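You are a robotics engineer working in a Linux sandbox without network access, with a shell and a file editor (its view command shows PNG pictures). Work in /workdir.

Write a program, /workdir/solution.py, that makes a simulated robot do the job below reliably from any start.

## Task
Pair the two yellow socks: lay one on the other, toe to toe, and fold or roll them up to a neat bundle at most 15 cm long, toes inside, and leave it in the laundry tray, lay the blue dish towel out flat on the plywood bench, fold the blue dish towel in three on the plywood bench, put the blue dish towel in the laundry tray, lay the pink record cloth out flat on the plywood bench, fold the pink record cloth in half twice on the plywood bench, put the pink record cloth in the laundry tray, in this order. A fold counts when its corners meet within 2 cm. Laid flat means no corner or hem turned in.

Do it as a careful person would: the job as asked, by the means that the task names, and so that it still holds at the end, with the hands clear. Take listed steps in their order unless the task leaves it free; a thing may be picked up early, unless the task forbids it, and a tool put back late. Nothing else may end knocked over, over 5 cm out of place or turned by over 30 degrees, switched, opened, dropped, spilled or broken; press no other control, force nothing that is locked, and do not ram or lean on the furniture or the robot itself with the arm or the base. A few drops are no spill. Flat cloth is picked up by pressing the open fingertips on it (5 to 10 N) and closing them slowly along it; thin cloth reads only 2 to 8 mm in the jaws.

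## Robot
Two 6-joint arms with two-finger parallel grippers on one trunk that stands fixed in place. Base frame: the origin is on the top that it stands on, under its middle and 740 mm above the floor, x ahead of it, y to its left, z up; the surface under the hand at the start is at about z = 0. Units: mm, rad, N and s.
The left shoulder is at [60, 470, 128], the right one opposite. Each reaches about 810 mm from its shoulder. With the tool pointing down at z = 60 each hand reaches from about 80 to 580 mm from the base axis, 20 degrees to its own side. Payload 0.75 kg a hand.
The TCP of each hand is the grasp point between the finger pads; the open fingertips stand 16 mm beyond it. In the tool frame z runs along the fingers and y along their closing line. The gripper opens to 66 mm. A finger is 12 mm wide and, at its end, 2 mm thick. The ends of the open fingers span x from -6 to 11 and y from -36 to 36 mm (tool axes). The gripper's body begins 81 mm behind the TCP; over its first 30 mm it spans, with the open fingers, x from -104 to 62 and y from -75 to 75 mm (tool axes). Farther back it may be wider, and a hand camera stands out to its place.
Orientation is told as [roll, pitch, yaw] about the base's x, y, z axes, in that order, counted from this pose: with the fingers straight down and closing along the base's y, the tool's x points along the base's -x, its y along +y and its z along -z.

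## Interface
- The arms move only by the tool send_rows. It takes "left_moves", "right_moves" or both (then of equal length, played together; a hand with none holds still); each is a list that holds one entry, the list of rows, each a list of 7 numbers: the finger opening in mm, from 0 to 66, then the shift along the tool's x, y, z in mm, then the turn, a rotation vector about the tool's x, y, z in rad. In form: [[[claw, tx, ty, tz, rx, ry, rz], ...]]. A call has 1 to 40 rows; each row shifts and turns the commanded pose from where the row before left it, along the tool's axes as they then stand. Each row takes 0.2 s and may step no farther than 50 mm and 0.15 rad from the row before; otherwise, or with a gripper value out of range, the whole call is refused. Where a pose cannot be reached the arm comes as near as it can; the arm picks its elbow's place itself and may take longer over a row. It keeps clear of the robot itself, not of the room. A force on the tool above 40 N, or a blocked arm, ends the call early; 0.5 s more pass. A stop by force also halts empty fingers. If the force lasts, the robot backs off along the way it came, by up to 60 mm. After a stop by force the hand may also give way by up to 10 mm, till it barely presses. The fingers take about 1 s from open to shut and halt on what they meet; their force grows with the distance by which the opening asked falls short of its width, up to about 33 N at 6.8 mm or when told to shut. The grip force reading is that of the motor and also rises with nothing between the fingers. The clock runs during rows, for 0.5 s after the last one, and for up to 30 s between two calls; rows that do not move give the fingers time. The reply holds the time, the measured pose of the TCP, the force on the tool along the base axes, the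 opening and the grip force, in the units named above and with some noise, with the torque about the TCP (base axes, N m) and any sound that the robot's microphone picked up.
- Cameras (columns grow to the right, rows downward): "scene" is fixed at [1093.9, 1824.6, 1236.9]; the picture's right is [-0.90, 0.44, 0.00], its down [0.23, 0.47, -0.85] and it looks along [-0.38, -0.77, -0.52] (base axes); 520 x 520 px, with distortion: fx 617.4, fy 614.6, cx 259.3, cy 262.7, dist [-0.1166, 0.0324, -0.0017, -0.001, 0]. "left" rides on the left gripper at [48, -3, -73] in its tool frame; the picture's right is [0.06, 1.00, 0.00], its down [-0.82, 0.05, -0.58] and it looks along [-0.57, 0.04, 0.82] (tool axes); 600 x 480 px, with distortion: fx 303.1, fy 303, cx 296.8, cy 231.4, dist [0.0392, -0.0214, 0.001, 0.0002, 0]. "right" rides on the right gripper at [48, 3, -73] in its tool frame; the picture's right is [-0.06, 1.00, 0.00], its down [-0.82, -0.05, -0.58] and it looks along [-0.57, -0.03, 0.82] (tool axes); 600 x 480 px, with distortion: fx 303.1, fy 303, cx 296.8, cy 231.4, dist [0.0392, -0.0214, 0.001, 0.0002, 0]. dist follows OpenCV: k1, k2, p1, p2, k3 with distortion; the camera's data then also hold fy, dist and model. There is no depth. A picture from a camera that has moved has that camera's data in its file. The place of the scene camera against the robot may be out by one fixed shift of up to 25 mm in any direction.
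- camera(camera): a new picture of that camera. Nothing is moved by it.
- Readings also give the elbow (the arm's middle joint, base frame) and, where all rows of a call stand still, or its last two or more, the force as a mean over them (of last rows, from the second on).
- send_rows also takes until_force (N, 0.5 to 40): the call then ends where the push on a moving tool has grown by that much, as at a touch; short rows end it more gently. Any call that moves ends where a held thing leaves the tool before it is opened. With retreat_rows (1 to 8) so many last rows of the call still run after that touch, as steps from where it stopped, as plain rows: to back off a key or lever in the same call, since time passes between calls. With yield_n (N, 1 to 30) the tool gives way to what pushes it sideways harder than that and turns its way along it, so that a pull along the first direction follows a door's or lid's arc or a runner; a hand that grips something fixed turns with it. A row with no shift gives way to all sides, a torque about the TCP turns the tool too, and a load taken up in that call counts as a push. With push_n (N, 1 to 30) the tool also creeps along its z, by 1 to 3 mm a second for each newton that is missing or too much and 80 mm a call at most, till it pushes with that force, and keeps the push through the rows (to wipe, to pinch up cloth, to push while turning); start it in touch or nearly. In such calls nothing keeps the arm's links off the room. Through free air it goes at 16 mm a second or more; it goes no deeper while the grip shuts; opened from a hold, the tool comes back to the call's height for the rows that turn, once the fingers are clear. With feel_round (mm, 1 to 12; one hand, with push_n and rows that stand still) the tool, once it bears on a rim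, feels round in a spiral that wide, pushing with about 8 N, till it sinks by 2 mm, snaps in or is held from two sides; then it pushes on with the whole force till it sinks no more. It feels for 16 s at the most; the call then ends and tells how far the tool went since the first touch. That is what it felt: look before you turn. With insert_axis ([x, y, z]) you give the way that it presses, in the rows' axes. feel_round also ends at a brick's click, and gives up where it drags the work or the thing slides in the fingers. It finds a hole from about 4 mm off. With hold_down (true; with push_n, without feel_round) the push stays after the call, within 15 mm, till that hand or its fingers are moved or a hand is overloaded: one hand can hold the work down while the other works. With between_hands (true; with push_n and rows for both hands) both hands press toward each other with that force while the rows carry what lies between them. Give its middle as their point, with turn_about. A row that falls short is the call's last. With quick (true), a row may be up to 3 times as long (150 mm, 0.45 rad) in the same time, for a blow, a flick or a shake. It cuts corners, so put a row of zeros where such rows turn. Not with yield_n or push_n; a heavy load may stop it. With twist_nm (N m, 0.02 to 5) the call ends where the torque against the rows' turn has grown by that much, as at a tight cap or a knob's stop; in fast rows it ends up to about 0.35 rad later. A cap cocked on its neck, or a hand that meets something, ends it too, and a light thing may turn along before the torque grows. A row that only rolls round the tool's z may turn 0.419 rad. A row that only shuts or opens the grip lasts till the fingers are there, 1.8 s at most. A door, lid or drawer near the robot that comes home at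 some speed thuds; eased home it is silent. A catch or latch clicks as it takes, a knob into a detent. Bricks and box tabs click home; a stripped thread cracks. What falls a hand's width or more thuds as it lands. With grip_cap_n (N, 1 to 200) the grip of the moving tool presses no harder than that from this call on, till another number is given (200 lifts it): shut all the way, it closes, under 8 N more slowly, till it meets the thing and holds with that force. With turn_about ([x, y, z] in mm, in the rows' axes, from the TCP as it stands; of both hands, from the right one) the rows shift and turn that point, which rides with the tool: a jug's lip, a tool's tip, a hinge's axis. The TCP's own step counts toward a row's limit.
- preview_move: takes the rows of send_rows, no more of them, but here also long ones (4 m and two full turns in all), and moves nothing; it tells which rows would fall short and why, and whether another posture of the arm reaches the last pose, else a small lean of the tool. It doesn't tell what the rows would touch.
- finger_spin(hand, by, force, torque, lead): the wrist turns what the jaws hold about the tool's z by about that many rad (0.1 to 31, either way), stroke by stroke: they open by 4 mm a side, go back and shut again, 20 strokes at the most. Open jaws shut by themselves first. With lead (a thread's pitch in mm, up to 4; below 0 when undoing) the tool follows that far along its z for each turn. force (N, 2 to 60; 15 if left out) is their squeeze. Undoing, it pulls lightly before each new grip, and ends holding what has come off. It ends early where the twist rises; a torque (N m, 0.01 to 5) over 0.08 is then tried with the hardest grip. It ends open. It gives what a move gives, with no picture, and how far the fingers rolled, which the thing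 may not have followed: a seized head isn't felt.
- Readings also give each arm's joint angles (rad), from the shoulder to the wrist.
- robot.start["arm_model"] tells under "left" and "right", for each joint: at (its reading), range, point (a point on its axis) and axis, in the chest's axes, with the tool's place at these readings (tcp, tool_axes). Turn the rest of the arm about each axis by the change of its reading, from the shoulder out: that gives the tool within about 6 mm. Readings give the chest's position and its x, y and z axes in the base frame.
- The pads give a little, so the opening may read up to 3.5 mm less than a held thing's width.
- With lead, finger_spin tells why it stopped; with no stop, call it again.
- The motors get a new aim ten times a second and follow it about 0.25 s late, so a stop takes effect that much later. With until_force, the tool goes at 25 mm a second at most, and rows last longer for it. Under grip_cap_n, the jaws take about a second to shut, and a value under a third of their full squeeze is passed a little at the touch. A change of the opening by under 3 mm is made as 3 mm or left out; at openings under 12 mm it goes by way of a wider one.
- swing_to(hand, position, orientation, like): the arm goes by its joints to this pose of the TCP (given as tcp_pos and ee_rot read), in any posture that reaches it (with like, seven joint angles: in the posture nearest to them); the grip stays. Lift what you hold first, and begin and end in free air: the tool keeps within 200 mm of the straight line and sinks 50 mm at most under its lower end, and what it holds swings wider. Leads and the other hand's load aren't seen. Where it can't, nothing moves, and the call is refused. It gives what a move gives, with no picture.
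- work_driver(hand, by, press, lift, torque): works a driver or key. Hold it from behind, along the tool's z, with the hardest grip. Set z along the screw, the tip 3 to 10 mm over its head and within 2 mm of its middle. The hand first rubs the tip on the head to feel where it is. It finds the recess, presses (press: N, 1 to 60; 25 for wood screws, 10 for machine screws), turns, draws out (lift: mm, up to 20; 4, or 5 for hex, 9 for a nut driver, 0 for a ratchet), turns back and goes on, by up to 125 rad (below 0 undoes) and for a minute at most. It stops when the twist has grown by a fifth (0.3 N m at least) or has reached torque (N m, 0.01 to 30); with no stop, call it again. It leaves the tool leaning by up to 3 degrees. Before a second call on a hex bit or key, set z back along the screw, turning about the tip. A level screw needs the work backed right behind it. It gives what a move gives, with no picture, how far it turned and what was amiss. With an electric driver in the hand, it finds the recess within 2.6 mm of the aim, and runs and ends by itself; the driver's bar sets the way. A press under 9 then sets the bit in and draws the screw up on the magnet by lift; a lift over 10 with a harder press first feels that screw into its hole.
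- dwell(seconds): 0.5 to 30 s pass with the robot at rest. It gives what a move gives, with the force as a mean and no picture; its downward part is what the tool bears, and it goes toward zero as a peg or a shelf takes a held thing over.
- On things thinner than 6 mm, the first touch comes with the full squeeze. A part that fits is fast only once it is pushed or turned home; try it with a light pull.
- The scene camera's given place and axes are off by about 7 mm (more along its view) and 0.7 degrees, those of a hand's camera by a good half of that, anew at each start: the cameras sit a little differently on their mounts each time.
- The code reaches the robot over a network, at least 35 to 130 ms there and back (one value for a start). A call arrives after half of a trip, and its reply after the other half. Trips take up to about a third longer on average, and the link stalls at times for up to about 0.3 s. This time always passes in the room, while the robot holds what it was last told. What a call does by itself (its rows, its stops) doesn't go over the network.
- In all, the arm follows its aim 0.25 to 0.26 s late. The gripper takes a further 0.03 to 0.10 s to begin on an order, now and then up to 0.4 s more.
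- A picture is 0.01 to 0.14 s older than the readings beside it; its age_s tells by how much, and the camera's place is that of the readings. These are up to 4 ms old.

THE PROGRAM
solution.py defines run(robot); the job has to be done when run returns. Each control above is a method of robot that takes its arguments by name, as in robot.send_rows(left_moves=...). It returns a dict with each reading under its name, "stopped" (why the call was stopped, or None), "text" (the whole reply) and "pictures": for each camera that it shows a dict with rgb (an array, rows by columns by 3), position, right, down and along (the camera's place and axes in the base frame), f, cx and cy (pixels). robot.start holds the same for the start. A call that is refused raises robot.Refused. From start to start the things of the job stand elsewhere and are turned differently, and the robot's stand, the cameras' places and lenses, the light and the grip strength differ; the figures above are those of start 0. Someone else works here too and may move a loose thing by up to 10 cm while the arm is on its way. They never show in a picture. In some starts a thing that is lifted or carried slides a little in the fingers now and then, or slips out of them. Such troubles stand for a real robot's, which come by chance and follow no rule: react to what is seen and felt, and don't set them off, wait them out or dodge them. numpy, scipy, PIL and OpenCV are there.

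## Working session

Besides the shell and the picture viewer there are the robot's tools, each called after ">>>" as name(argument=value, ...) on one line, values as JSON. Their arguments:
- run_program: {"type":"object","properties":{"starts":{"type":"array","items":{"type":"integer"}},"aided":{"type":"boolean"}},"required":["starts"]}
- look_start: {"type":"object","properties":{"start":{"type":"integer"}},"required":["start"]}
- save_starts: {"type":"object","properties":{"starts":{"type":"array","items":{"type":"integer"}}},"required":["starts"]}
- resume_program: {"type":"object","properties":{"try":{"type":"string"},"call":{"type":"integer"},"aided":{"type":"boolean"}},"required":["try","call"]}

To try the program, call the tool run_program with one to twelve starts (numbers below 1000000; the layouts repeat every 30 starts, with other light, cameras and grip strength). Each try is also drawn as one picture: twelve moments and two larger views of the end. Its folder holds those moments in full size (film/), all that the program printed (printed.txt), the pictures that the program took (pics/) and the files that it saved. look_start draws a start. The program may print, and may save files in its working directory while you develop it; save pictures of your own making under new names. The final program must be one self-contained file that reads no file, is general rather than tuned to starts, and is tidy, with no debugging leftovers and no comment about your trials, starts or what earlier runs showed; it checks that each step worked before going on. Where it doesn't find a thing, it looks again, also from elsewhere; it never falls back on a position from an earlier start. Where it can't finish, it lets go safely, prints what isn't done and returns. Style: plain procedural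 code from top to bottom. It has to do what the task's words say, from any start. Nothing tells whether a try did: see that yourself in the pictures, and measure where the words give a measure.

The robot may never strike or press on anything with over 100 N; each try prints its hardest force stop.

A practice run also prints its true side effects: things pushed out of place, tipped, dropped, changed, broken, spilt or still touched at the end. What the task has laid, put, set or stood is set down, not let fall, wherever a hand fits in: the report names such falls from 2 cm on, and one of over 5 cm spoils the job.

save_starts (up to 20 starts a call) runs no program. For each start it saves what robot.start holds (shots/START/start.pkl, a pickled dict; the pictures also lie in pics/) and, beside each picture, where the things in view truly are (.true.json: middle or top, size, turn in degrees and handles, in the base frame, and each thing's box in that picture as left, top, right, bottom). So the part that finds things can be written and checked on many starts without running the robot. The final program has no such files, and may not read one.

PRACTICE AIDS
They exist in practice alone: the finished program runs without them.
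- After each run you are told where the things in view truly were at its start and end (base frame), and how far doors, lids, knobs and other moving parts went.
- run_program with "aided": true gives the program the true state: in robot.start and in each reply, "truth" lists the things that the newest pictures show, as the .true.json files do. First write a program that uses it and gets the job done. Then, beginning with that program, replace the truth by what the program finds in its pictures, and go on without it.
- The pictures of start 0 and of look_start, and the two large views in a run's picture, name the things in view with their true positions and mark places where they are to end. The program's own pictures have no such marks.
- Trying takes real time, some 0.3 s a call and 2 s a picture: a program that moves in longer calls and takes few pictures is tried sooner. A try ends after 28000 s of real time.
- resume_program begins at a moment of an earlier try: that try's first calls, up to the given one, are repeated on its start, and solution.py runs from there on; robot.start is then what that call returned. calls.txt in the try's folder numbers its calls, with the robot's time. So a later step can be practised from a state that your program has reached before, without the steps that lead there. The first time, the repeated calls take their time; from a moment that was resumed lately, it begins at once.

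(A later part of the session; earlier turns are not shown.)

```bash
cd /workdir; cat dev/z_dev.py dev/x_common.py dev/x6.py dev/x7.py dev/build.py dev/mos.py dev/off.py dev/dry.py dev/res.sh dev/pk.py
```

```text
import time, pickle
np.set_printoptions(precision=2, suppress=True, linewidth=200)
D = dict(n=0, t=time.time(), f=open('log.txt', 'w'), pics=[], truth={})
def log(*a):
    print(*a, file=D['f'], flush=True)
KNOWN=('time_s','left_','right_','chest','left joints','right joints')
def trace_move(hands, sent, n):
    r = S['last']; D['n'] += 1
    log(f"[{D['n']}] rows={n} t={r['time_s']} real={time.time()-D['t']:.0f} {r['stopped'] or ''}", *[l for l in r['text'].split('\n') if not l.startswith(KNOWN)],
        *[f"| {h[0]} {where(h)[:3].round(0)} {where(h)[3:]} lag{(read_pose(h)[0]-sent[h][0]).round(0)} Fz={r[h+'_contact_force'][2]} op={r[h+'_opening']}/{r[h+'_gripper_force']}" for h in hands])
    keep_truth(r)
    if r['time_s'] > D.get('cap', 1e9): raise SystemError('time cap')
def keep_truth(r):
    for t in r.get('truth') or []:
        D['truth'].setdefault(t['name'], [])
    seen = {}
    for t in r.get('truth') or []: seen.setdefault(t['name'], []).append(t)
    D['truth'].update(seen)
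def trace_snap(hand, r):
    D['n'] += 1; keep_truth(r); log(f"[{D['n']}] cam {hand}")
def truth(name, k=0):
    return [v for n, v in D['truth'].items() if name in n][0][k]
def tlog(name):
    for n, v in D['truth'].items():
        if name in n:
            for t in v: log('    TRUE', n, 'c', t['centre'], 'own', t['own_corners'], 'open', t['lies_open'], 'top', t['top_z'])
def keep(tag, pics):
    D['pics'].append(1)
    with open(f"v{len(D['pics']):03d}_{tag}.pkl", 'wb') as f:
        pickle.dump(dict(pics=[dict({k: v for k, v in p.items() if isinstance(k, str)}, rgb=cv2.imencode('.png', p['rgb'])[1]) for p in pics], truth=dict(D['truth']), n=D['n'], n0=D.get('n0', 0),
                     S={k: v for k, v in S.items() if k not in ('robot', 'last', 'free')}), f)

import traceback
TUNE = dict(peek=0, look=0, lax=0, carry='end', corner=52, short=40, over=10)
def run(robot):
    try: main(robot)
    except Exception: log(traceback.format_exc()); log('RES crashed', traceback.format_exc().split('\n')[-2]); print('crashed, see log')
def setup(robot):
    begin(robot); keep_truth(robot.start)
    pics = survey(); calibrate(pics); learn_bench(pics); keep('survey', pics); find_tray(pics)
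    return REF.get(round(float(robot.start['pictures']['scene']['position'][0]), 1), 0), pics
def corners(name): return np.array(truth(name)['own_corners'])
def xy(t): return vec(*t[:2])
def state(h): return f"{S['last'][h+'_opening']}/{S['last'][h+'_gripper_force']}"
def note(tag, name):
    log('RES', tag, 'view', len(D['pics']), 't', S['last']['time_s'], *[f"{np.array(t['own_corners']).astype(int).tolist()} open {t['lies_open']} top {t['top_z']}" for n, v in D['truth'].items() if name in n for t in v])
def judge(tag, shape):
    box = box_of(shape, vec(1, 0)); c = box.reshape(4, 2)
    off = [(xy(p) - min(c, key=lambda q: norm(q - xy(p)))).round(0).astype(int).tolist() for p in corners(shape['colour'])]
    note(f"{tag} sides {np.array(sides_of(box)).round(0).tolist()} off {off}", shape['colour'])
def dump(h, p, goal, z=50):
    T = stance(h, p, bearing(h, p)); travel({h: raised(T, 110)}); pinch({h: T}, {h: vec(0, 0)}, 60, 40)
    carry({h: pose(p, 260, S['aim'][h][3]), 'speed': 400}, {h: pose(goal, 300, 0), 'speed': 400}, {h: pose(goal, z, 0), 'speed': 300}); let_go([h], 60)
def clear_socks():
    for t in list(D['truth']['yellow sock']):
        p = (xy(t['neck']) + xy(t['own_corners'][1])) / 2 if t['lies_open'] > 0.9 else xy(t['centre']); dump('left', p, in_tray(85, 90))
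def restore(robot, n0):
    import base64
    old, D['truth'] = pickle.loads(base64.b64decode(STATE)); D['n0'] = n0
    S.clear(); S.update(old); S.update(robot=robot, last=robot.start)
    f = np.full((480, 600), 255, np.uint8)
    for o in FINGER_OUTLINES: cv2.fillPoly(f, [np.array(o)], 0)
    S['free'] = dict(left=f, right=f)
def peek(tag, hands=HANDS):
    for h in hands:
        D['k'] = D.get('k', 0) + 1
        im = np.ascontiguousarray(snap(h)['rgb'][60:330, 130:460, ::-1])
        cv2.putText(im, f"{tag} {h[0]} {state(h)} z{where(h)[2]:.0f}", (3, 14), 0, 0.5, (0, 0, 255), 1); cv2.imwrite(f"p{D['k']:03d}.png", im)
def main(robot):
    s, pics = setup(robot); D['cap'] = 330
    TUNE.update(look=1, lax=1); log('RES', s, TUNE)
    if s % 3 == 2 or s in (13, 28):
        TUNE['carry'] = 'side' if s in (8, 13) else 'end'
        park(RECORD_CLOTH, pics); return pair_socks(overview(60))
    if s % 3 == 0: park(RECORD_CLOTH, pics)
    clear_socks()
    fold_away(RECORD_CLOTH if s % 3 else TOWEL, look_at(xy(truth('pink' if s % 3 else 'blue')['centre'])))
def main(robot):
    s, pics = setup(robot); TUNE.update(look=1, lax=1)
    base, second = find_socks(pics); e = ends_of(base)
    print(move_sock(second, e, bend_of(base)[1], 12), lies_on(base, base))
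    print(move_sock(second, e, -bend_of(base)[1], 12))
    fold_socks(base, 'left')
    G = globals(); G['size_of'] = lambda s: vec(90, 210); fold_socks(base, 'right')
    put_in_tray(second, 85, 80, top=45); put_in_tray(find('pink', pics)[0], 85, -68); trail_sock(base, 175, 'right', [vec(0, 0)])
import sys,pickle,numpy as np,glob,os,json,base64
parts=[a for a in sys.argv[1:] if '=' not in a]
opt=dict(a.split('=') for a in sys.argv[1:] if '=' in a)
src=''.join(open(f'/workdir/dev/{p}.py').read() for p in parts)
src+='\nREF='+open('/workdir/dev/ref.json').read()+'\n'
if 'state' in opt:
    run,v=opt['state'].split(':'); f=sorted(glob.glob(f'/workdir/runs/{run}/v*.pkl'))[int(v)-1 if int(v)>0 else int(v)]
    d=pickle.load(open(f,'rb')); src+='STATE='+repr(base64.b64encode(pickle.dumps((d['S'],d['truth']))))+'\n'; print('resume at call',d['n']+d.get('n0',0))
open('/workdir/solution.py','w').write(src)
"""mos.py RUN_DIR name lo hi [scale] [step]: top-view mosaics of the saved looks with the true corners"""
import sys,glob; sys.path.insert(0,'/workdir/dev')
from off import *
G=parts('a_arm','b_cam','d_see'); free(G)
def one(f,name,k,box):
    d=load(G,f); m=mosaic(G,d['pics']); m=np.clip(255*(m/255.)**0.75,0,255).astype(np.uint8)
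    m=cv2.resize(m,None,fx=k,fy=k,interpolation=cv2.INTER_CUBIC)
    for n,v in d['truth'].items():
        if name in n:
            for t in v:
                for i,c in enumerate(t.get('own_corners',[])):
                    cv2.circle(m,tuple(px(G,c,k).tolist()),3,(255,0,0),1); cv2.putText(m,str(i),tuple((px(G,c,k)+[4,-3]).tolist()),0,0.4,(255,0,0),1)
    a,b=px(G,box[:2],k),px(G,box[2:],k); m=np.ascontiguousarray(m[a[1]:b[1],a[0]:b[0]])
    cv2.putText(m,f.split('/')[-2][4:]+' '+f.split('/')[-1][:4],(3,14),0,0.5,(0,255,0),1); return m
if __name__=='__main__':
    name=sys.argv[1]; k=float(sys.argv[2]); box=[60,-330,700,330]; ims=[]
    for a in sys.argv[3:]:
        if a.startswith('box='): box=[float(v) for v in a[4:].split(',')]; continue
        run,sel=a.split(':'); fs=sorted(glob.glob(f'/workdir/runs/{run}/v*.pkl'))
        idx=[]
        for s in sel.split(','):
            if '-' in s[1:]: lo,hi=s.split('-'); idx+=list(range(int(lo),min(int(hi),len(fs))+1))
            else: idx.append(int(s) if int(s)>0 else len(fs)+1+int(s))
        ims+=[one(fs[i-1],name,k,box) for i in idx]
    tile(ims,min(len(ims),max(1,1900//ims[0].shape[1])))
"""offline helpers: load the parts and saved pictures"""
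import pickle,glob,cv2,numpy as np,os
def parts(*names):
    G={'trace_move':lambda*a:0,'trace_snap':lambda*a:0,'log':print,'show':lambda*a,**k:0}
    for n in names: exec(compile(open(f'/workdir/dev/{n}.py').read(),n,'exec'),G)
    return G
def load(G,f):
    d=pickle.load(open(f,'rb'))
    for p in d['pics']: p['rgb']=cv2.imdecode(p['rgb'],1)
    G['S'].update(d['S']); return d
def tile(ims,k,name='/workdir/pics/v.png',rgb=True):
    h=max(i.shape[0] for i in ims); w=max(i.shape[1] for i in ims); a=[]
    for i in ims:
        c=np.zeros((h,w,3),np.uint8); c[:i.shape[0],:i.shape[1]]=i if i.ndim==3 else i[...,None]; a.append(c)
    while len(a)%k: a.append(a[0]*0)
    im=np.vstack([np.hstack(a[i:i+k]) for i in range(0,len(a),k)]); cv2.imwrite(name,im[...,::-1] if rgb else im)
def mosaic(G,pics,z=2.):
    t=0;w=0
    for p in pics:
        rgb,wt=G['warped'](p,z); t=t+rgb*wt[...,None]; w=w+wt
    return np.ascontiguousarray(np.clip(t/(w[...,None]+1e-12),0,255).astype(np.uint8))
def px(G,p,k=1): 
    q=((np.asarray(p)[...,:2]-G['ORIGIN'])/G['CELL']+0.5)*k-0.5; return np.round(q[...,::-1]).astype(np.int32)
def free(G):
    f=np.full((480,600),255,np.uint8)
    for o in G['FINGER_OUTLINES']: cv2.fillPoly(f,[np.array(o)],0)
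    G['S']['free']=dict(left=f,right=f)
"""dry run against a kinematic stand-in with a still, painted bench, to catch crashes"""
import sys,pickle,json,os,numpy as np,runpy,cv2
from scipy.spatial.transform import Rotation as Rot
s=sys.argv[1]; st=pickle.load(open(f'/workdir/shots/{s}/start.pkl','rb'))
st['truth']=json.load(open(f'/workdir/shots/{s}/pics/000_scene.true.json'))['things']
os.makedirs('/tmp/dry',exist_ok=True); os.chdir('/tmp/dry')
g=runpy.run_path('/workdir/solution.py'); G=g['run'].__globals__
R0=np.diag([-1.,1,-1])
bench=np.zeros((900,1400,3),np.uint8); bench[:]=(190,160,115)
def paint(pts,c): cv2.fillPoly(bench,[np.int32([(y+700,x) for x,y in pts])],c)
paint([(280,280),(630,280),(630,600),(280,600)],(225,225,225))
for a in sys.argv[2:]:
    if a=='blue': paint([(160,-130),(560,-130),(560,145),(160,145)],(60,100,160)); paint([(250,-200),(330,-200),(330,-380),(250,-380)],(175,95,115))
    if a=='pink': paint([(190,-65),(440,-65),(440,185),(190,185)],(175,95,115))
    if a=='heap': paint([(520,-180),(620,-240),(600,-400),(550,-447),(500,-330)],(60,100,160)); paint([(250,-200),(330,-170),(350,-380),(250,-380)],(175,95,115))
    if a=='sock':
        paint([(250,-200),(330,-200),(330,-380),(250,-380)],(175,95,115))
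        cv2.polylines(bench,[np.int32([(y+700,x) for x,y in [(420,-165),(330,-51),(400,120)]])],False,(200,160,50),75)
        cv2.polylines(bench,[np.int32([(y+700,x) for x,y in [(170,-30),(180,230)]])],False,(200,160,50),65)
def frames(r,h): return np.array(r[h+'_tcp_pos'],float),Rot.from_euler('xyz',r[h+'_ee_rot']).as_matrix()@R0
class Robot:
    Refused=RuntimeError
    def __init__(s): s.start=st; s.r=dict(st,text='')
    def send_rows(s,**k):
        r=dict(s.r)
        for h in ('left','right'):
            for row in k.get(h+'_moves',[[]])[0]:
                m=3 if k.get('quick') else 1
                assert np.linalg.norm(row[1:4])<=50*m and np.linalg.norm(row[4:])<=0.15*m and 0<=row[0]<=66,row
                p,R=frames(r,h); p=p+R@row[1:4]; R=R@Rot.from_rotvec(row[4:]).as_matrix()
                r[h+'_tcp_pos']=p; r[h+'_ee_rot']=Rot.from_matrix(R@R0).as_euler('xyz'); q=G['inverse'](h,p,R); q[[0,3,5]]*=-G['SIDE'][h]
                r[h+'_joint angles']=np.insert(q,2,0); r[h+'_opening']=max(row[0],2); r[h+'_contact_force']=[0,0,10]; r[h+'_gripper_force']=20*(row[0]==0)
        r['time_s']=round(r['time_s']+0.55+0.2*len(k.get('left_moves',k.get('right_moves'))[0]),1); s.r=r; return r
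    def camera(s,camera):
        if camera=='scene': return st
        c=dict(st['pictures'][camera]); p0,R_0=frames(st,camera); p,R=frames(s.r,camera); M=R@R_0.T
        c['position']=p+M@(np.array(c['position'])-p0)
        for k in ('right','down','along'): c[k]=M@c[k]
        u,v=np.meshgrid(np.arange(600.),np.arange(480.)); d=((u-c['cx'])/c['f'])[...,None]*c['right']+((v-c['cy'])/c['f'])[...,None]*c['down']+c['along']
        P=c['position']+d*(c['position'][2]/np.maximum(-d[...,2:],1e-3)); c['dist']=[0]*5
        c['rgb']=cv2.remap(bench,np.float32(P[...,1]+700),np.float32(P[...,0]),1)
        return dict(pictures={camera:c},truth=st['truth'])
def cal(p):
    f=np.full((480,600),255,np.uint8)
    for o in G['FINGER_OUTLINES']: cv2.fillPoly(f,[np.array(o)],0)
    G['S']['free']=dict(left=f,right=f)
G['calibrate']=cal; G['keep']=lambda*a:0
def lw(p): G['S']['wood']={h:np.log(np.array([192,117])/162) for h in ('left','right')}
G['learn_bench']=lambda p:(lw(p),G['S'].update(bench=np.ones((410,650),bool)))
g['run'](Robot())
#!/bin/bash
# res.sh NAME BOX SCALE COLS : shows the newest run
cd /workdir; date; d=${5:-$(ls -t runs | head -1)}; echo $d; grep RES runs/$d/log.txt | cut -c1-330; tail -3 runs/$d/log.txt | cut -c1-200
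python3 dev/pk.py $d ${4:-6} 2>/dev/null && cp pics/v.png pics/w.png
python3 dev/mos.py "$1" $3 box=$2 $d:$(grep -o "view [0-9]*" runs/$d/log.txt | cut -d' ' -f2 | uniq | paste -sd,)
python3 - <<P
import cv2,numpy as np,glob
a=cv2.imread('pics/v.png')
if glob.glob('runs/$d/p[0-9]*.png'):
    b=cv2.imread('pics/w.png'); w=max(a.shape[1],b.shape[1])
    cv2.imwrite('pics/v.png',np.vstack([np.pad(i,((0,0),(0,w-i.shape[1]),(0,0))) for i in (b,a)]))
P
import sys,glob; sys.path.insert(0,'/workdir/dev')
from off import *
fs=sorted(glob.glob(f'/workdir/runs/{sys.argv[1]}/p[0-9]*.png')); k=int(sys.argv[2])
if len(sys.argv)>3: fs=eval('fs['+sys.argv[3]+']')
s=min(1,1900/330/k)
tile([cv2.resize(cv2.imread(f),None,fx=s,fy=s,interpolation=cv2.INTER_AREA) for f in fs],k,rgb=False)
```

```bash
cd /workdir; for s in 0 3 6; do echo "=== $s"; grep -E "RES|NOTE|JUDGE|Trace|Error" runs/017_start$s/log.txt | grep -v "RES down" | cut -c1-230 | head -70; done
```

```text
=== 0
RES tray (array([488., 442.]), np.float64(-4.0)) 0.68 [488.0, 440.0, 18.0] 85.0
RES 0 {'peek': 0, 'look': 1, 'lax': 1, 'carry': 'end', 'corner': 52, 'short': 40, 'over': 10}
RES pinch 60 {'right': 'err=[ 0. -1.] z=3 F=12.9 -> 7.4/18.4 off=[-2. -2.] lean=[ 0. -0.]'}
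RES pinch 60 {'left': 'err=[ 4. -2.] z=6 F=12.0 -> 3.4/33.5 off=[-2.  1.] lean=[ 0.26 -0.29]'}
RES pinch 60 {'left': 'err=[2. 0.] z=7 F=9.5 -> 8.4/24.1 off=[0. 5.] lean=[ 0. -0.]'}
RES flatten 0 share 0.22 view 13 t 79.1 [[550, -447, 1], [510, -336, 1], [518, -180, 1], [544, -315, 45]] open 0.21 top 71.0
RES trail right (array([ 540.23, -411.47]), array([-0.06,  1.  ])) [ 514. -292.]
RES pinch 58 {'right': 'err=[-2. -2.] z=2 F=9.1 -> 2.6/7.4 off=[-3. -2.] lean=[0. 0.]'}
RES flatten 1 share 0.44 view 16 t 113.5 [[515, -308, 1], [342, -113, 19], [284, 96, 1], [291, -110, 3]] open 0.46 top 33.0
RES hold 3.4 ({'left': (array([325.46,  63.78]), array([1.  , 0.03])), 'right': (array([330.01, -91.75]), array([1.  , 0.03]))}, -0.029305290517105842, np.float64(376.82172509738893), False)
RES pinch 52 {'left': 'err=[2. 0.] z=6 F=11.1 -> 2.2/20.6 off=[-3.  5.] lean=[ 0.01 -0.49]', 'right': 'err=[3. 1.] z=5 F=14.6 -> 1.8/7.6 off=[-1. -5.] lean=[-0.01  0.49]'}
RES flatten 2 share 0.56 view 20 t 147.4 [[189, -96, 1], [272, -6, 13], [559, 110, 9], [553, -73, 15]] open 0.55 top 42.0
RES hold 3.5 ({'left': (array([212.44, -64.76]), array([0.08, 1.  ])), 'right': (array([463.28, -85.06]), array([0.08, 1.  ]))}, -1.4900352652801439, np.float64(367.0551756114772), True)
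RES pinch 52 {'left': 'err=[1. 1.] z=5 F=14.4 -> 2.2/27.9 off=[0. 6.] lean=[ 0.18 -0.01]', 'right': 'err=[ 1. -2.] z=2 F=11.1 -> 0.0/4.9 off=[ 2. -4.] lean=[-0.12  0.01]'}
RES flatten 3 share 0.57 view 24 t 169.3 [[189, -81, 1], [270, -9, 3], [565, 102, 11], [559, -86, 14]] open 0.56 top 42.0
RES hold 6.7 ({'left': (array([542.27,  73.99]), array([-0.82, -0.58])), 'right': (array([225.23, -60.29]), array([0.86, 0.52]))}, 1.1701622870615678, np.float64(255.6020517557082), False)
RES pinch 52 {'left': 'err=[-2.  0.] z=4 F=9.4 -> 2.2/33.4 off=[2. 2.] lean=[ 0.15 -0.21]', 'right': 'err=[3. 1.] z=1 F=16.5 -> 2.0/3.5 off=[-0. -7.] lean=[ 0.01 -0.02]'}
RES flatten 4 share 0.41 view 27 t 201.0 [[539, -270, 5], [309, -146, 1], [574, 101, 1], [393, -3, 1]] open 0.41 top 47.0
RES hold 4.6 ({'left': (array([ 340.45, -131.27]), array([0.46, 0.89])), 'right': (array([ 542.08, -234.38]), array([0.46, 0.89]))}, -1.0980879032154514, np.float64(367.2276808967256), True)
RES pinch 52 {'left': 'err=[ 2. -1.] z=8 F=13.7 -> 2.4/20.9 off=[2. 5.] lean=[ 0.51 -0.26]', 'right': 'err=[-2. -2.] z=2 F=9.7 -> 1.8/21.0 off=[ 0. -1.] lean=[-0.16  0.08]'}
RES flatten 5 share 0.97 view 32 t 237.2 [[555, -114, 3], [577, 145, 17], [175, 201, 13], [178, -58, 1]] open 0.94 top 20.0
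RES flat? [[391.0, 410.0], [276.0, 253.0]] 24.0 [[522.0, -63.0], [546.0, 121.0], [361.0, -35.0], [376.0, 132.0]]
RES flatten 6 share 0.99 view 36 t 278.8 [[557, -118, 5], [581, 146, 16], [178, 202, 11], [178, -56, 1]] open 0.95 top 17.0
RES flat? [[398.0, 409.0], [277.0, 262.0]] 14.9 [[525.0, -71.0], [546.0, 122.0], [209.0, 173.0]]
RES hold 0.0 ({'left': (array([212.45, 184.02]), array([ 0.99, -0.14])), 'right': (array([195.62, -54.35]), array([ 0.99, -0.11]))}, 0.07050677515572712, 367.0, True)
RES pinch 52 {'left': 'err=[ 4. -1.] z=4 F=24.2 -> 2.4/21.7 off=[-1.  4.] lean=[-0.03 -0.18]', 'right': 'err=[3. 3.] z=2 F=20.2 -> 2.4/17.2 off=[-1. -6.] lean=[0.02 0.18]'}
RES flatten 7 share 1.02 view 41 t 313.4 [[171, -138, 1], [194, 132, 1], [577, 143, 1], [567, -123, 16]] open 0.98 top 18.0
RES flat? [[409.0, 405.0], [281.0, 276.0]] 19.0 [[210.0, 105.0]]
RES flatten 8 share 1.03 view 45 t 328.5 [[171, -138, 1], [168, 137, 1], [577, 143, 1], [567, -123, 16]] open 0.98 top 16.0
RES flat? [[409.0, 405.0], [281.0, 276.0]] 12.2 []
RES fold [[174.0, -141.0], [174.0, 141.0], [582.0, -129.0], [579.0, 147.0]]
Traceback (most recent call last):
SystemError: time cap
RES crashed SystemError: time cap
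=== 3
RES tray (array([480., 436.]), np.float64(0.0)) 0.76 [482.0, 432.0, 18.0] 89.0
RES 3 {'peek': 0, 'look': 1, 'lax': 1, 'carry': 'end', 'corner': 52, 'short': 40, 'over': 10}
RES pinch 60 {'right': 'err=[-1.  0.] z=2 F=8.5 -> 2.7/7.4 off=[-4. -0.] lean=[ 0. -0.]'}
RES pinch 60 {'left': 'err=[ 3. -0.] z=6 F=9.4 -> 3.6/28.2 off=[-1.  2.] lean=[ 0.43 -0.33]'}
RES pinch 60 {'left': 'err=[1. 1.] z=4 F=8.8 -> 8.4/21.1 off=[-1.  6.] lean=[ 0. -0.]'}
RES flatten 0 share 0.21 view 12 t 95.2 [[550, -447, 1], [510, -336, 1], [518, -180, 1], [544, -315, 45]] open 0.21 top 71.0
RES trail right (array([ 540.34, -409.42]), array([-0.05,  1.  ])) [ 514. -292.]
RES pinch 58 {'right': 'err=[-1.  2.] z=1 F=10.1 -> 2.9/6.7 off=[-7.  0.] lean=[0. 0.]'}
RES flatten 1 share 0.38 view 15 t 129.6 [[532, -302, 1], [384, -223, 1], [235, 53, 3], [334, 1, 19]] open 0.39 top 42.0
RES trail right (array([265.84,  23.29]), array([ 0.68, -0.73])) [ 514. -292.]
RES pinch 58 {'right': 'err=[ 1. -2.] z=3 F=12.4 -> 2.7/4.7 off=[-1. -4.] lean=[0. 0.]'}
RES flatten 2 share 0.48 view 19 t 174.6 [[281, 79, 1], [225, -53, 1], [531, -317, 1], [381, -218, 1]] open 0.48 top 37.0
RES hold 6.9 ({'left': (array([312.55,  59.05]), array([ 0.52, -0.85])), 'right': (array([ 516.14, -285.54]), array([-0.51,  0.86]))}, -0.5336356251525576, np.float64(223.82307494002455), False)
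RES pinch 52 {'left': 'err=[-0.  1.] z=1 F=13.4 -> 2.5/18.0 off=[-1.  5.] lean=[-0. -0.]', 'right': 'err=[-3. -0.] z=-0 F=9.6 -> 2.1/19.9 off=[-5. -2.] lean=[-0. -0.]'}
RES flatten 3 share 0.57 view 22 t 209.4 [[452, 147, 1], [312, 40, 1], [536, -294, 18], [337, -171, 3]] open 0.56 top 26.0
RES hold 4.2 ({'left': (array([482.64, 119.91]), array([-0.62, -0.79])), 'right': (array([ 376.57, -176.41]), array([ 0.89, -0.46]))}, 0.3437326066489055, np.float64(244.43046841981914), False)
RES pinch 52 {'left': 'err=[-0. -0.] z=2 F=10.4 -> 1.9/6.1 off=[-3.  5.] lean=[ 0.04 -0.04]', 'right': 'err=[-1. -1.] z=2 F=8.6 -> 2.5/14.3 off=[-3. -1.] lean=[0.08 0.16]'}
RES flatten 4 share 0.39 view 25 t 243.5 [[532, 108, 2], [359, -82, 1], [326, -314, 6], [520, -237, 22]] open 0.42 top 30.0
RES hold 5.4 ({'left': (array([401.15, -63.59]), array([0.69, 0.73])), 'right': (array([ 506.38, -218.2 ]), array([-0.82,  0.57]))}, -0.5975801067342554, np.float64(369.068140350401), False)
RES pinch 52 {'left': 'err=[ 2. -1.] z=4 F=10.5 -> 2.5/20.4 off=[-3.  5.] lean=[ 0.23 -0.22]', 'right': 'err=[-1. -0.] z=1 F=7.1 -> 1.7/19.2 off=[-4. -1.] lean=[0.07 0.1 ]'}
RES flatten 5 share 0.55 view 29 t 285.3 [[312, 163, 1], [577, 155, 3], [382, -166, 2], [570, -86, 16]] open 0.54 top 48.0
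RES hold 5.1 ({'left': (array([567.1 , 130.87]), array([ 0.01, -1.  ])), 'right': (array([333.62, 129.24]), array([ 0.01, -1.  ]))}, 1.563816206678677, np.float64(367.16492633352345), True)
RES pinch 52 {'left': 'err=[ 0. -0.] z=2 F=9.4 -> 2.5/19.5 off=[-2.  2.] lean=[0.18 0.  ]', 'right': 'err=[ 1. -1.] z=7 F=9.9 -> 2.1/27.3 off=[-2. -0.] lean=[0.73 0.17]'}
RES flatten 6 share 1.02 view 34 t 326.7 [[581, -118, 12], [573, 139, 14], [177, 152, 1], [176, -118, 14]] open 0.98 top 14.0
RES flat? [[406.0, 407.0], [278.0, 280.0]] 10.6 []
RES fold [[176.0, -122.0], [176.0, 156.0], [582.0, -124.0], [583.0, 156.0]]
Traceback (most recent call last):
SystemError: time cap
RES crashed SystemError: time cap
=== 6
RES tray (array([458., 408.]), np.float64(-5.0)) 0.89 [464.0, 410.0, 18.0] 85.0
RES 6 {'peek': 0, 'look': 1, 'lax': 1, 'carry': 'end', 'corner': 52, 'short': 40, 'over': 10}
RES pinch 60 {'right': 'err=[-0. -1.] z=-0 F=14.3 -> 2.0/23.1 off=[-3. -1.] lean=[ 0. -0.]'}
RES pinch 60 {'left': 'err=[-2.  1.] z=4 F=12.5 -> 4.3/23.4 off=[-2. -0.] lean=[ 0.07 -0.06]'}
RES pinch 60 {'left': 'err=[ 1. -1.] z=6 F=19.9 -> 8.2/22.4 off=[-1.  4.] lean=[ 0. -0.]'}
RES flatten 0 share 0.21 view 13 t 93.0 [[550, -447, 1], [510, -336, 1], [518, -180, 1], [544, -315, 45]] open 0.21 top 71.0
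RES trail right (array([ 532.06, -408.58]), array([-0.07,  1.  ])) [ 514. -292.]
RES pinch 58 {'right': 'err=[1. 1.] z=1 F=10.7 -> 2.3/22.9 off=[-3. -1.] lean=[0. 0.]'}
RES flatten 1 share 0.42 view 16 t 127.6 [[532, -302, 1], [418, -182, 1], [346, 103, 3], [284, -94, 3]] open 0.44 top 40.0
RES hold 2.9 ({'left': (array([303.14, -65.79]), array([0.38, 0.92])), 'right': (array([ 498.49, -209.71]), array([-0.96, -0.28]))}, -0.9358654333256595, np.float64(367.0197937743528), True)
RES pinch 52 {'left': 'err=[-1.  2.] z=4 F=10.7 -> 9.4/18.8 off=[-1.  1.] lean=[ 0.16 -0.07]', 'right': 'err=[-1. -3.] z=-1 F=12.4 -> 2.3/17.4 off=[-3. -3.] lean=[-0.04  0.14]'}
RES flatten 2 share 0.42 view 20 t 164.1 [[484, -190, 3], [431, 22, 1], [403, 193, 1], [563, 121, 7]] open 0.43 top 39.0
RES hold 6.8 ({'left': (array([418.34, 153.11]), array([ 0.55, -0.83])), 'right': (array([ 487.25, -150.26]), array([0.18, 0.98]))}, -0.22333483865639625, np.float64(281.7662773015665), False)
RES pinch 52 {'left': 'err=[-0.  2.] z=2 F=8.0 -> 2.3/13.4 off=[ 2. -1.] lean=[-0.05 -0.03]', 'right': 'err=[-1.  0.] z=-1 F=7.2 -> 2.0/19.0 off=[1. 0.] lean=[-0.07  0.01]'}
RES flatten 3 share 0.27 view 24 t 200.8 [[558, -271, 1], [385, -87, 1], [564, 110, 1], [538, 23, 7]] open 0.3 top 43.0
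RES trail right (array([420.08, -99.08]), array([1.  , 0.01])) [ 514. -292.]
RES pinch 58 {'right': 'err=[ 1. -0.] z=-0 F=10.2 -> 2.0/4.8 off=[-2. -0.] lean=[0. 0.]'}
RES flatten 4 share 0.48 view 27 t 234.2 [[486, -192, 1], [526, -302, 1], [276, -77, 5], [268, 6, 1]] open 0.47 top 40.0
RES hold 7.0 ({'left': (array([263.06, -28.8 ]), array([ 0.77, -0.64])), 'right': (array([ 517.13, -278.32]), array([-0.85,  0.53]))}, -0.7944364646191082, np.float64(248.20597858511803), False)
RES pinch 52 {'left': 'err=[ 2. -0.] z=4 F=11.5 -> 10.9/22.7 off=[ 2. -0.] lean=[-0.01 -0.01]', 'right': 'err=[-1. -0.] z=-0 F=11.0 -> 11.3/21.7 off=[-3.  1.] lean=[0.02 0.03]'}
RES flatten 5 share 0.56 view 30 t 265.8 [[355, -164, 8], [497, -257, 1], [297, 62, 5], [549, 90, 4]] open 0.55 top 39.0
RES hold 1.8 ({'left': (array([326.3 ,  58.61]), array([0.97, 0.25])), 'right': (array([ 378.76, -141.08]), array([0.97, 0.25]))}, -0.2569178911144432, np.float64(368.8426782349332), False)
RES pinch 52 {'left': 'err=[1. 1.] z=3 F=9.0 -> 2.7/14.3 off=[-0.  1.] lean=[ 0.06 -0.22]', 'right': 'err=[-1. -0.] z=1 F=10.5 -> 1.6/14.9 off=[-4.  0.] lean=[-0.06  0.22]'}
RES flatten 6 share 0.45 view 33 t 296.8 [[562, -107, 1], [447, -165, 18], [586, 115, 10], [365, 140, 7]] open 0.44 top 48.0
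RES hold 5.3 ({'left': (array([540.86, 100.69]), array([-1.  ,  0.09])), 'right': (array([522.24, -97.89]), array([-1.  ,  0.09]))}, 0.09353439456936519, np.float64(369.57268349311977), False)
RES pinch 52 {'left': 'err=[ 2. -3.] z=4 F=14.1 -> 2.0/4.4 off=[ 2. -3.] lean=[-0.03 -0.29]', 'right': 'err=[-2.  1.] z=1 F=7.1 -> 0.0/9.5 off=[1. 1.] lean=[0.02 0.26]'}
RES flatten 7 share 0.43 view 36 t 315.0 [[563, -124, 4], [443, -166, 18], [581, 110, 13], [365, 141, 6]] open 0.43 top 44.0
RES hold 4.0 ({'left': (array([539.28,  91.69]), array([-0.95, -0.33])), 'right': (array([ 433.12, -142.85]), array([ 0.8, -0.6]))}, 0.42502669176335317, np.float64(367.58647211275314), True)
RES pinch 52 {'left': 'err=[-1. -2.] z=4 F=7.7 -> 2.0/22.6 off=[ 2. -3.] lean=[ 0.07 -0.21]', 'right': 'err=[-2. -1.] z=0 F=8.1 -> 2.3/9.8 off=[-3. -0.] lean=[0.11 0.14]'}
Traceback (most recent call last):
SystemError: time cap
RES crashed SystemError: time cap
```

```bash
cd /workdir; grep -n "flatten [123] " runs/017_start0/log.txt | cut -c1-60; awk '/flatten 1 /{p=1} /flatten 3 /{p=0} p' runs/017_start0/log.txt | cut -c1-120; echo; head -40 runs/017_start0/log.txt | cut -c1-70; cat runs/017_start2/printed.txt; tail -3 runs/017_start2/calls.txt | cut -c1-200; free -m
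```

```text
91:RES flatten 1 share 0.44 view 16 t 113.5 [[515, -308, 1],
117:RES flatten 2 share 0.56 view 20 t 147.4 [[189, -96, 1],
136:RES flatten 3 share 0.57 view 24 t 169.3 [[189, -81, 1],
RES flatten 1 share 0.44 view 16 t 113.5 [[515, -308, 1], [342, -113, 19], [284, 96, 1], [291, -110, 3]] open 0.46 top 3
RES hold 3.4 ({'left': (array([325.46,  63.78]), array([1.  , 0.03])), 'right': (array([330.01, -91.75]), array([1.  , 0
[79] rows=4 t=115.9 real=1125  | l [326. 134. 125.] [-1.55  0.01 -0.47] lag[ 2. -1. -8.] Fz=0.7 op=66.0/0.0 | r [ 329. -
[80] cam left
[81] cam right
    drift left [-2.  4.] 0.93
    drift right [0. 0.] 0.98
[82] rows=2 t=117.8 real=1131  | l [300.  71.  59.] [-1.55  0.02 -0.49] lag[ 2.  3. -1.] Fz=2.0 op=51.8/0.0 | r [304. -9
[83] rows=1 t=118.8 real=1133  | l [301.  68.  25.] [-1.55  0.02 -0.49] lag[4. 1. 2.] Fz=2.7 op=51.8/0.0 | r [306. -93. 
[84] rows=3 t=120.1 real=1138  | l [299.  70.   5.] [-1.55  0.03 -0.5 ] lag[6. 1. 5.] Fz=6.8 op=51.6/0.1 | r [307. -91. 
[85] rows=2 t=121.2 real=1142  | l [300.  67.   6.] [-1.55  0.03 -0.51] lag[ 8. -1.  9.] Fz=11.1 op=51.6/0.0 | r [307. -
[86] rows=13 t=124.6 real=1157  | l [321.  73.  22.] [-1.54  0.   -0.46] lag[ -3.   4. -14.] Fz=-4.9 op=2.2/20.6 | r [32
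RES pinch 52 {'left': 'err=[2. 0.] z=6 F=11.1 -> 2.2/20.6 off=[-3.  5.] lean=[ 0.01 -0.49]', 'right': 'err=[3. 1.] z=5 F
[87] rows=24 t=130.8 real=1182  | l [536.  93.  22.] [-1.57 -0.   -0.44] lag[ 1.  2. -2.] Fz=-0.5 op=2.4/20.7 | r [537. 
[88] rows=1 t=131.7 real=1186  | l [544.  90.  13.] [-1.57 -0.   -0.44] lag[-0. -0. -2.] Fz=0.5 op=2.4/21.1 | r [545. -7
RES down {'left': array([-1., -2.,  6.]), 'right': array([-0.,  1.,  6.])}
[89] rows=3 t=134.1 real=1194  | l [542.  91.  59.] [-1.57 -0.03 -0.43] lag[ -2.   1. -21.] Fz=-2.6 op=26.4/0.0 | r [545
[90] rows=2 t=135.2 real=1196  | l [532.  91.  42.] [-1.57  0.03 -0.48] lag[  2.   4. -17.] Fz=-1.2 op=4.8/0.0 | r [533.
[91] rows=1 t=136.2 real=1198  | l [534.  89.  31.] [-1.58  0.05 -0.5 ] lag[4. 2. 4.] Fz=2.6 op=4.8/0.1 | r [536. -69.  
[92] rows=3 t=139.2 real=1205  | l [529.  86.   5.] [-1.57  0.06 -0.51] lag[6. 0. 6.] Fz=7.3 op=2.8/0.2 | r [529. -68.  
[93] rows=11 t=142.8 real=1222  | l [551.  86.  36.] [-1.57  0.01 -0.48] lag[ -3.   0. -23.] Fz=-4.0 op=66.0/0.0 | r [55
[94] rows=6 t=144.9 real=1227  | l [373. 194. 334.] [-1.57  0.06 -0.15] lag[ 3. -1. -5.] Fz=-4.5 op=66.0/0.1 | r [ 371. 
[95] cam left
[96] cam right
[97] rows=5 t=147.4 real=1233  | l [273. 439. 265.] [-0.3 -0.  -0. ] lag[ 3. -1.  4.] Fz=3.9 op=66.0/0.0 | r [194. -55. 
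[98] cam right
RES flatten 2 share 0.56 view 20 t 147.4 [[189, -96, 1], [272, -6, 13], [559, 110, 9], [553, -73, 15]] open 0.55 top 42.
RES hold 3.5 ({'left': (array([212.44, -64.76]), array([0.08, 1.  ])), 'right': (array([463.28, -85.06]), array([0.08, 1
[99] rows=7 t=151.3 real=1242  | l [189. -63. 143.] [-0.09  0.18  0.01] lag[ 3. -1. -4.] Fz=-4.5 op=66.0/0.1 | r [481. -
[100] cam left
[101] cam right
    drift left [-2.  0.] 0.99
    drift right [2. 4.] 0.98
[102] rows=1 t=153.5 real=1249  | l [210. -86.  55.] [-0.08  0.18  0.  ] lag[ 1.  4. -5.] Fz=1.1 op=52.0/0.1 | r [ 464. 
[103] rows=1 t=154.4 real=1251  | l [210. -88.  21.] [-0.09  0.18 -0.01] lag[ 1.  2. -0.] Fz=2.3 op=52.0/0.0 | r [ 465. 
[104] rows=3 t=155.7 real=1255  | l [209. -89.   5.] [-0.09  0.19 -0.02] lag[3. 1. 6.] Fz=14.4 op=52.4/2.0 | r [ 464. -1
[105] rows=13 t=160.4 real=1278  | l [211. -59.  14.] [-0.09  0.18  0.03] lag[ -0.   5. -21.] Fz=-3.7 op=2.2/27.9 | r [4
RES pinch 52 {'left': 'err=[1. 1.] z=5 F=14.4 -> 2.2/27.9 off=[0. 6.] lean=[ 0.18 -0.01]', 'right': 'err=[ 1. -2.] z=2 F
[106] rows=1 t=161.4 real=1282  | l [211. -59.  14.] [-0.09  0.18  0.03] lag[  0.   5. -21.] Fz=-2.8 op=2.2/28.3
[107] rows=3 t=163.4 real=1288  | l [212. -61.  79.] [-0.08  0.18  0.04] lag[  2.   3. -21.] Fz=-3.0 op=49.6/0.1 | r [46
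[108] rows=7 t=165.6 real=1291  | l [370. 197. 336.] [-1.56  0.08 -0.15] lag[ 0.  1. -4.] Fz=-6.1 op=65.6/0.0 | r [ 376.
[109] cam left
[110] cam right
[111] rows=5 t=169.3 real=1300  | l [272. 438. 261.] [-0.3  -0.01 -0.  ] lag[ 2. -2.  0.] Fz=3.2 op=65.6/0.0 | r [192. -
[112] cam right

[1] rows=3 t=1.2 real=4  | l [353. 425. 298.] [-0.   -0.01  0.  ] lag[
[2] cam left
[3] cam right
[4] rows=3 t=2.6 real=15  | l [354. 413. 246.] [-0.5   0.43 -0.09] lag
[5] cam left
[6] cam right
[7] rows=4 t=4.1 real=26  | l [352. 225. 194.] [-0.11 -0.    0.01] lag
[8] cam left
[9] cam right
[10] rows=5 t=5.8 real=35  | l [366. 306. 367.] [-1.3   0.04 -0.01] la
[11] cam left
[12] cam right
[13] rows=3 t=7.3 real=45  | l [309. 188. 416.] [-0.86  0.19 -0.21] la
[14] cam left
[15] cam right
[16] rows=4 t=8.8 real=57  | l [421. 219. 270.] [ 0.29 -0.01  0.  ] la
[17] cam left
[18] cam right
[19] rows=4 t=10.3 real=67  | l [298. 142. 400.] [ 0.09 -0.28 -0.6 ] l
[20] cam left
[21] cam right
RES tray (array([488., 442.]), np.float64(-4.0)) 0.68 [488.0, 440.0, 1
RES 0 {'peek': 0, 'look': 1, 'lax': 1, 'carry': 'end', 'corner': 52, '
[22] rows=4 t=18.1 real=115  | r [ 378. -334.  193.] [-0.   -0.01 -0.0
[23] cam right
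    drift right [0. 0.] 0.98
[24] rows=1 t=19.5 real=123  | r [ 378. -307.  108.] [0.   0.01 0.  ] 
[25] rows=1 t=20.3 real=126  | r [ 377. -307.   68.] [0.   0.01 0.  ] 
[26] rows=5 t=21.9 real=138  | r [ 374. -308.    3.] [0.01 0.01 0.  ] 
[27] rows=13 t=25.0 real=174  | r [ 372. -339.   26.] [-0.   -0.02 -0.
RES pinch 60 {'right': 'err=[ 0. -1.] z=3 F=12.9 -> 7.4/18.4 off=[-2. 
[28] rows=10 t=27.6 real=246  | r [ 294. -419.   54.] [ 0.    0.01 -0.
[29] rows=2 t=30.9 real=281  | r [ 290. -421.   33.] [ 0.    0.02 -0. 
RES down {'right': array([-0., -1.,  3.])}
[30] rows=3 t=32.7 real=296  | r [ 284. -420.   89.] [-0.   -0.01 -0.0
[31] rows=4 t=34.1 real=300  | r [ 280. -425.  319.] [ 0.21  0.01 -0. 
[32] cam right
[33] rows=3 t=35.3 real=306  | r [ 349. -306.  320.] [ 0.52 -0.   -0.0
[34] cam right
[35] rows=3 t=36.6 real=310  | r [ 282. -419.  319.] [ 0.23  0.01 -0. 
57 53.5 s send_rows
58 56.7 s send_rows
59 58.0 s send_rows
               total        used        free      shared  buff/cache   available
Mem:            3984         356        3234          13         618        3628
Swap:              0           0           0
```

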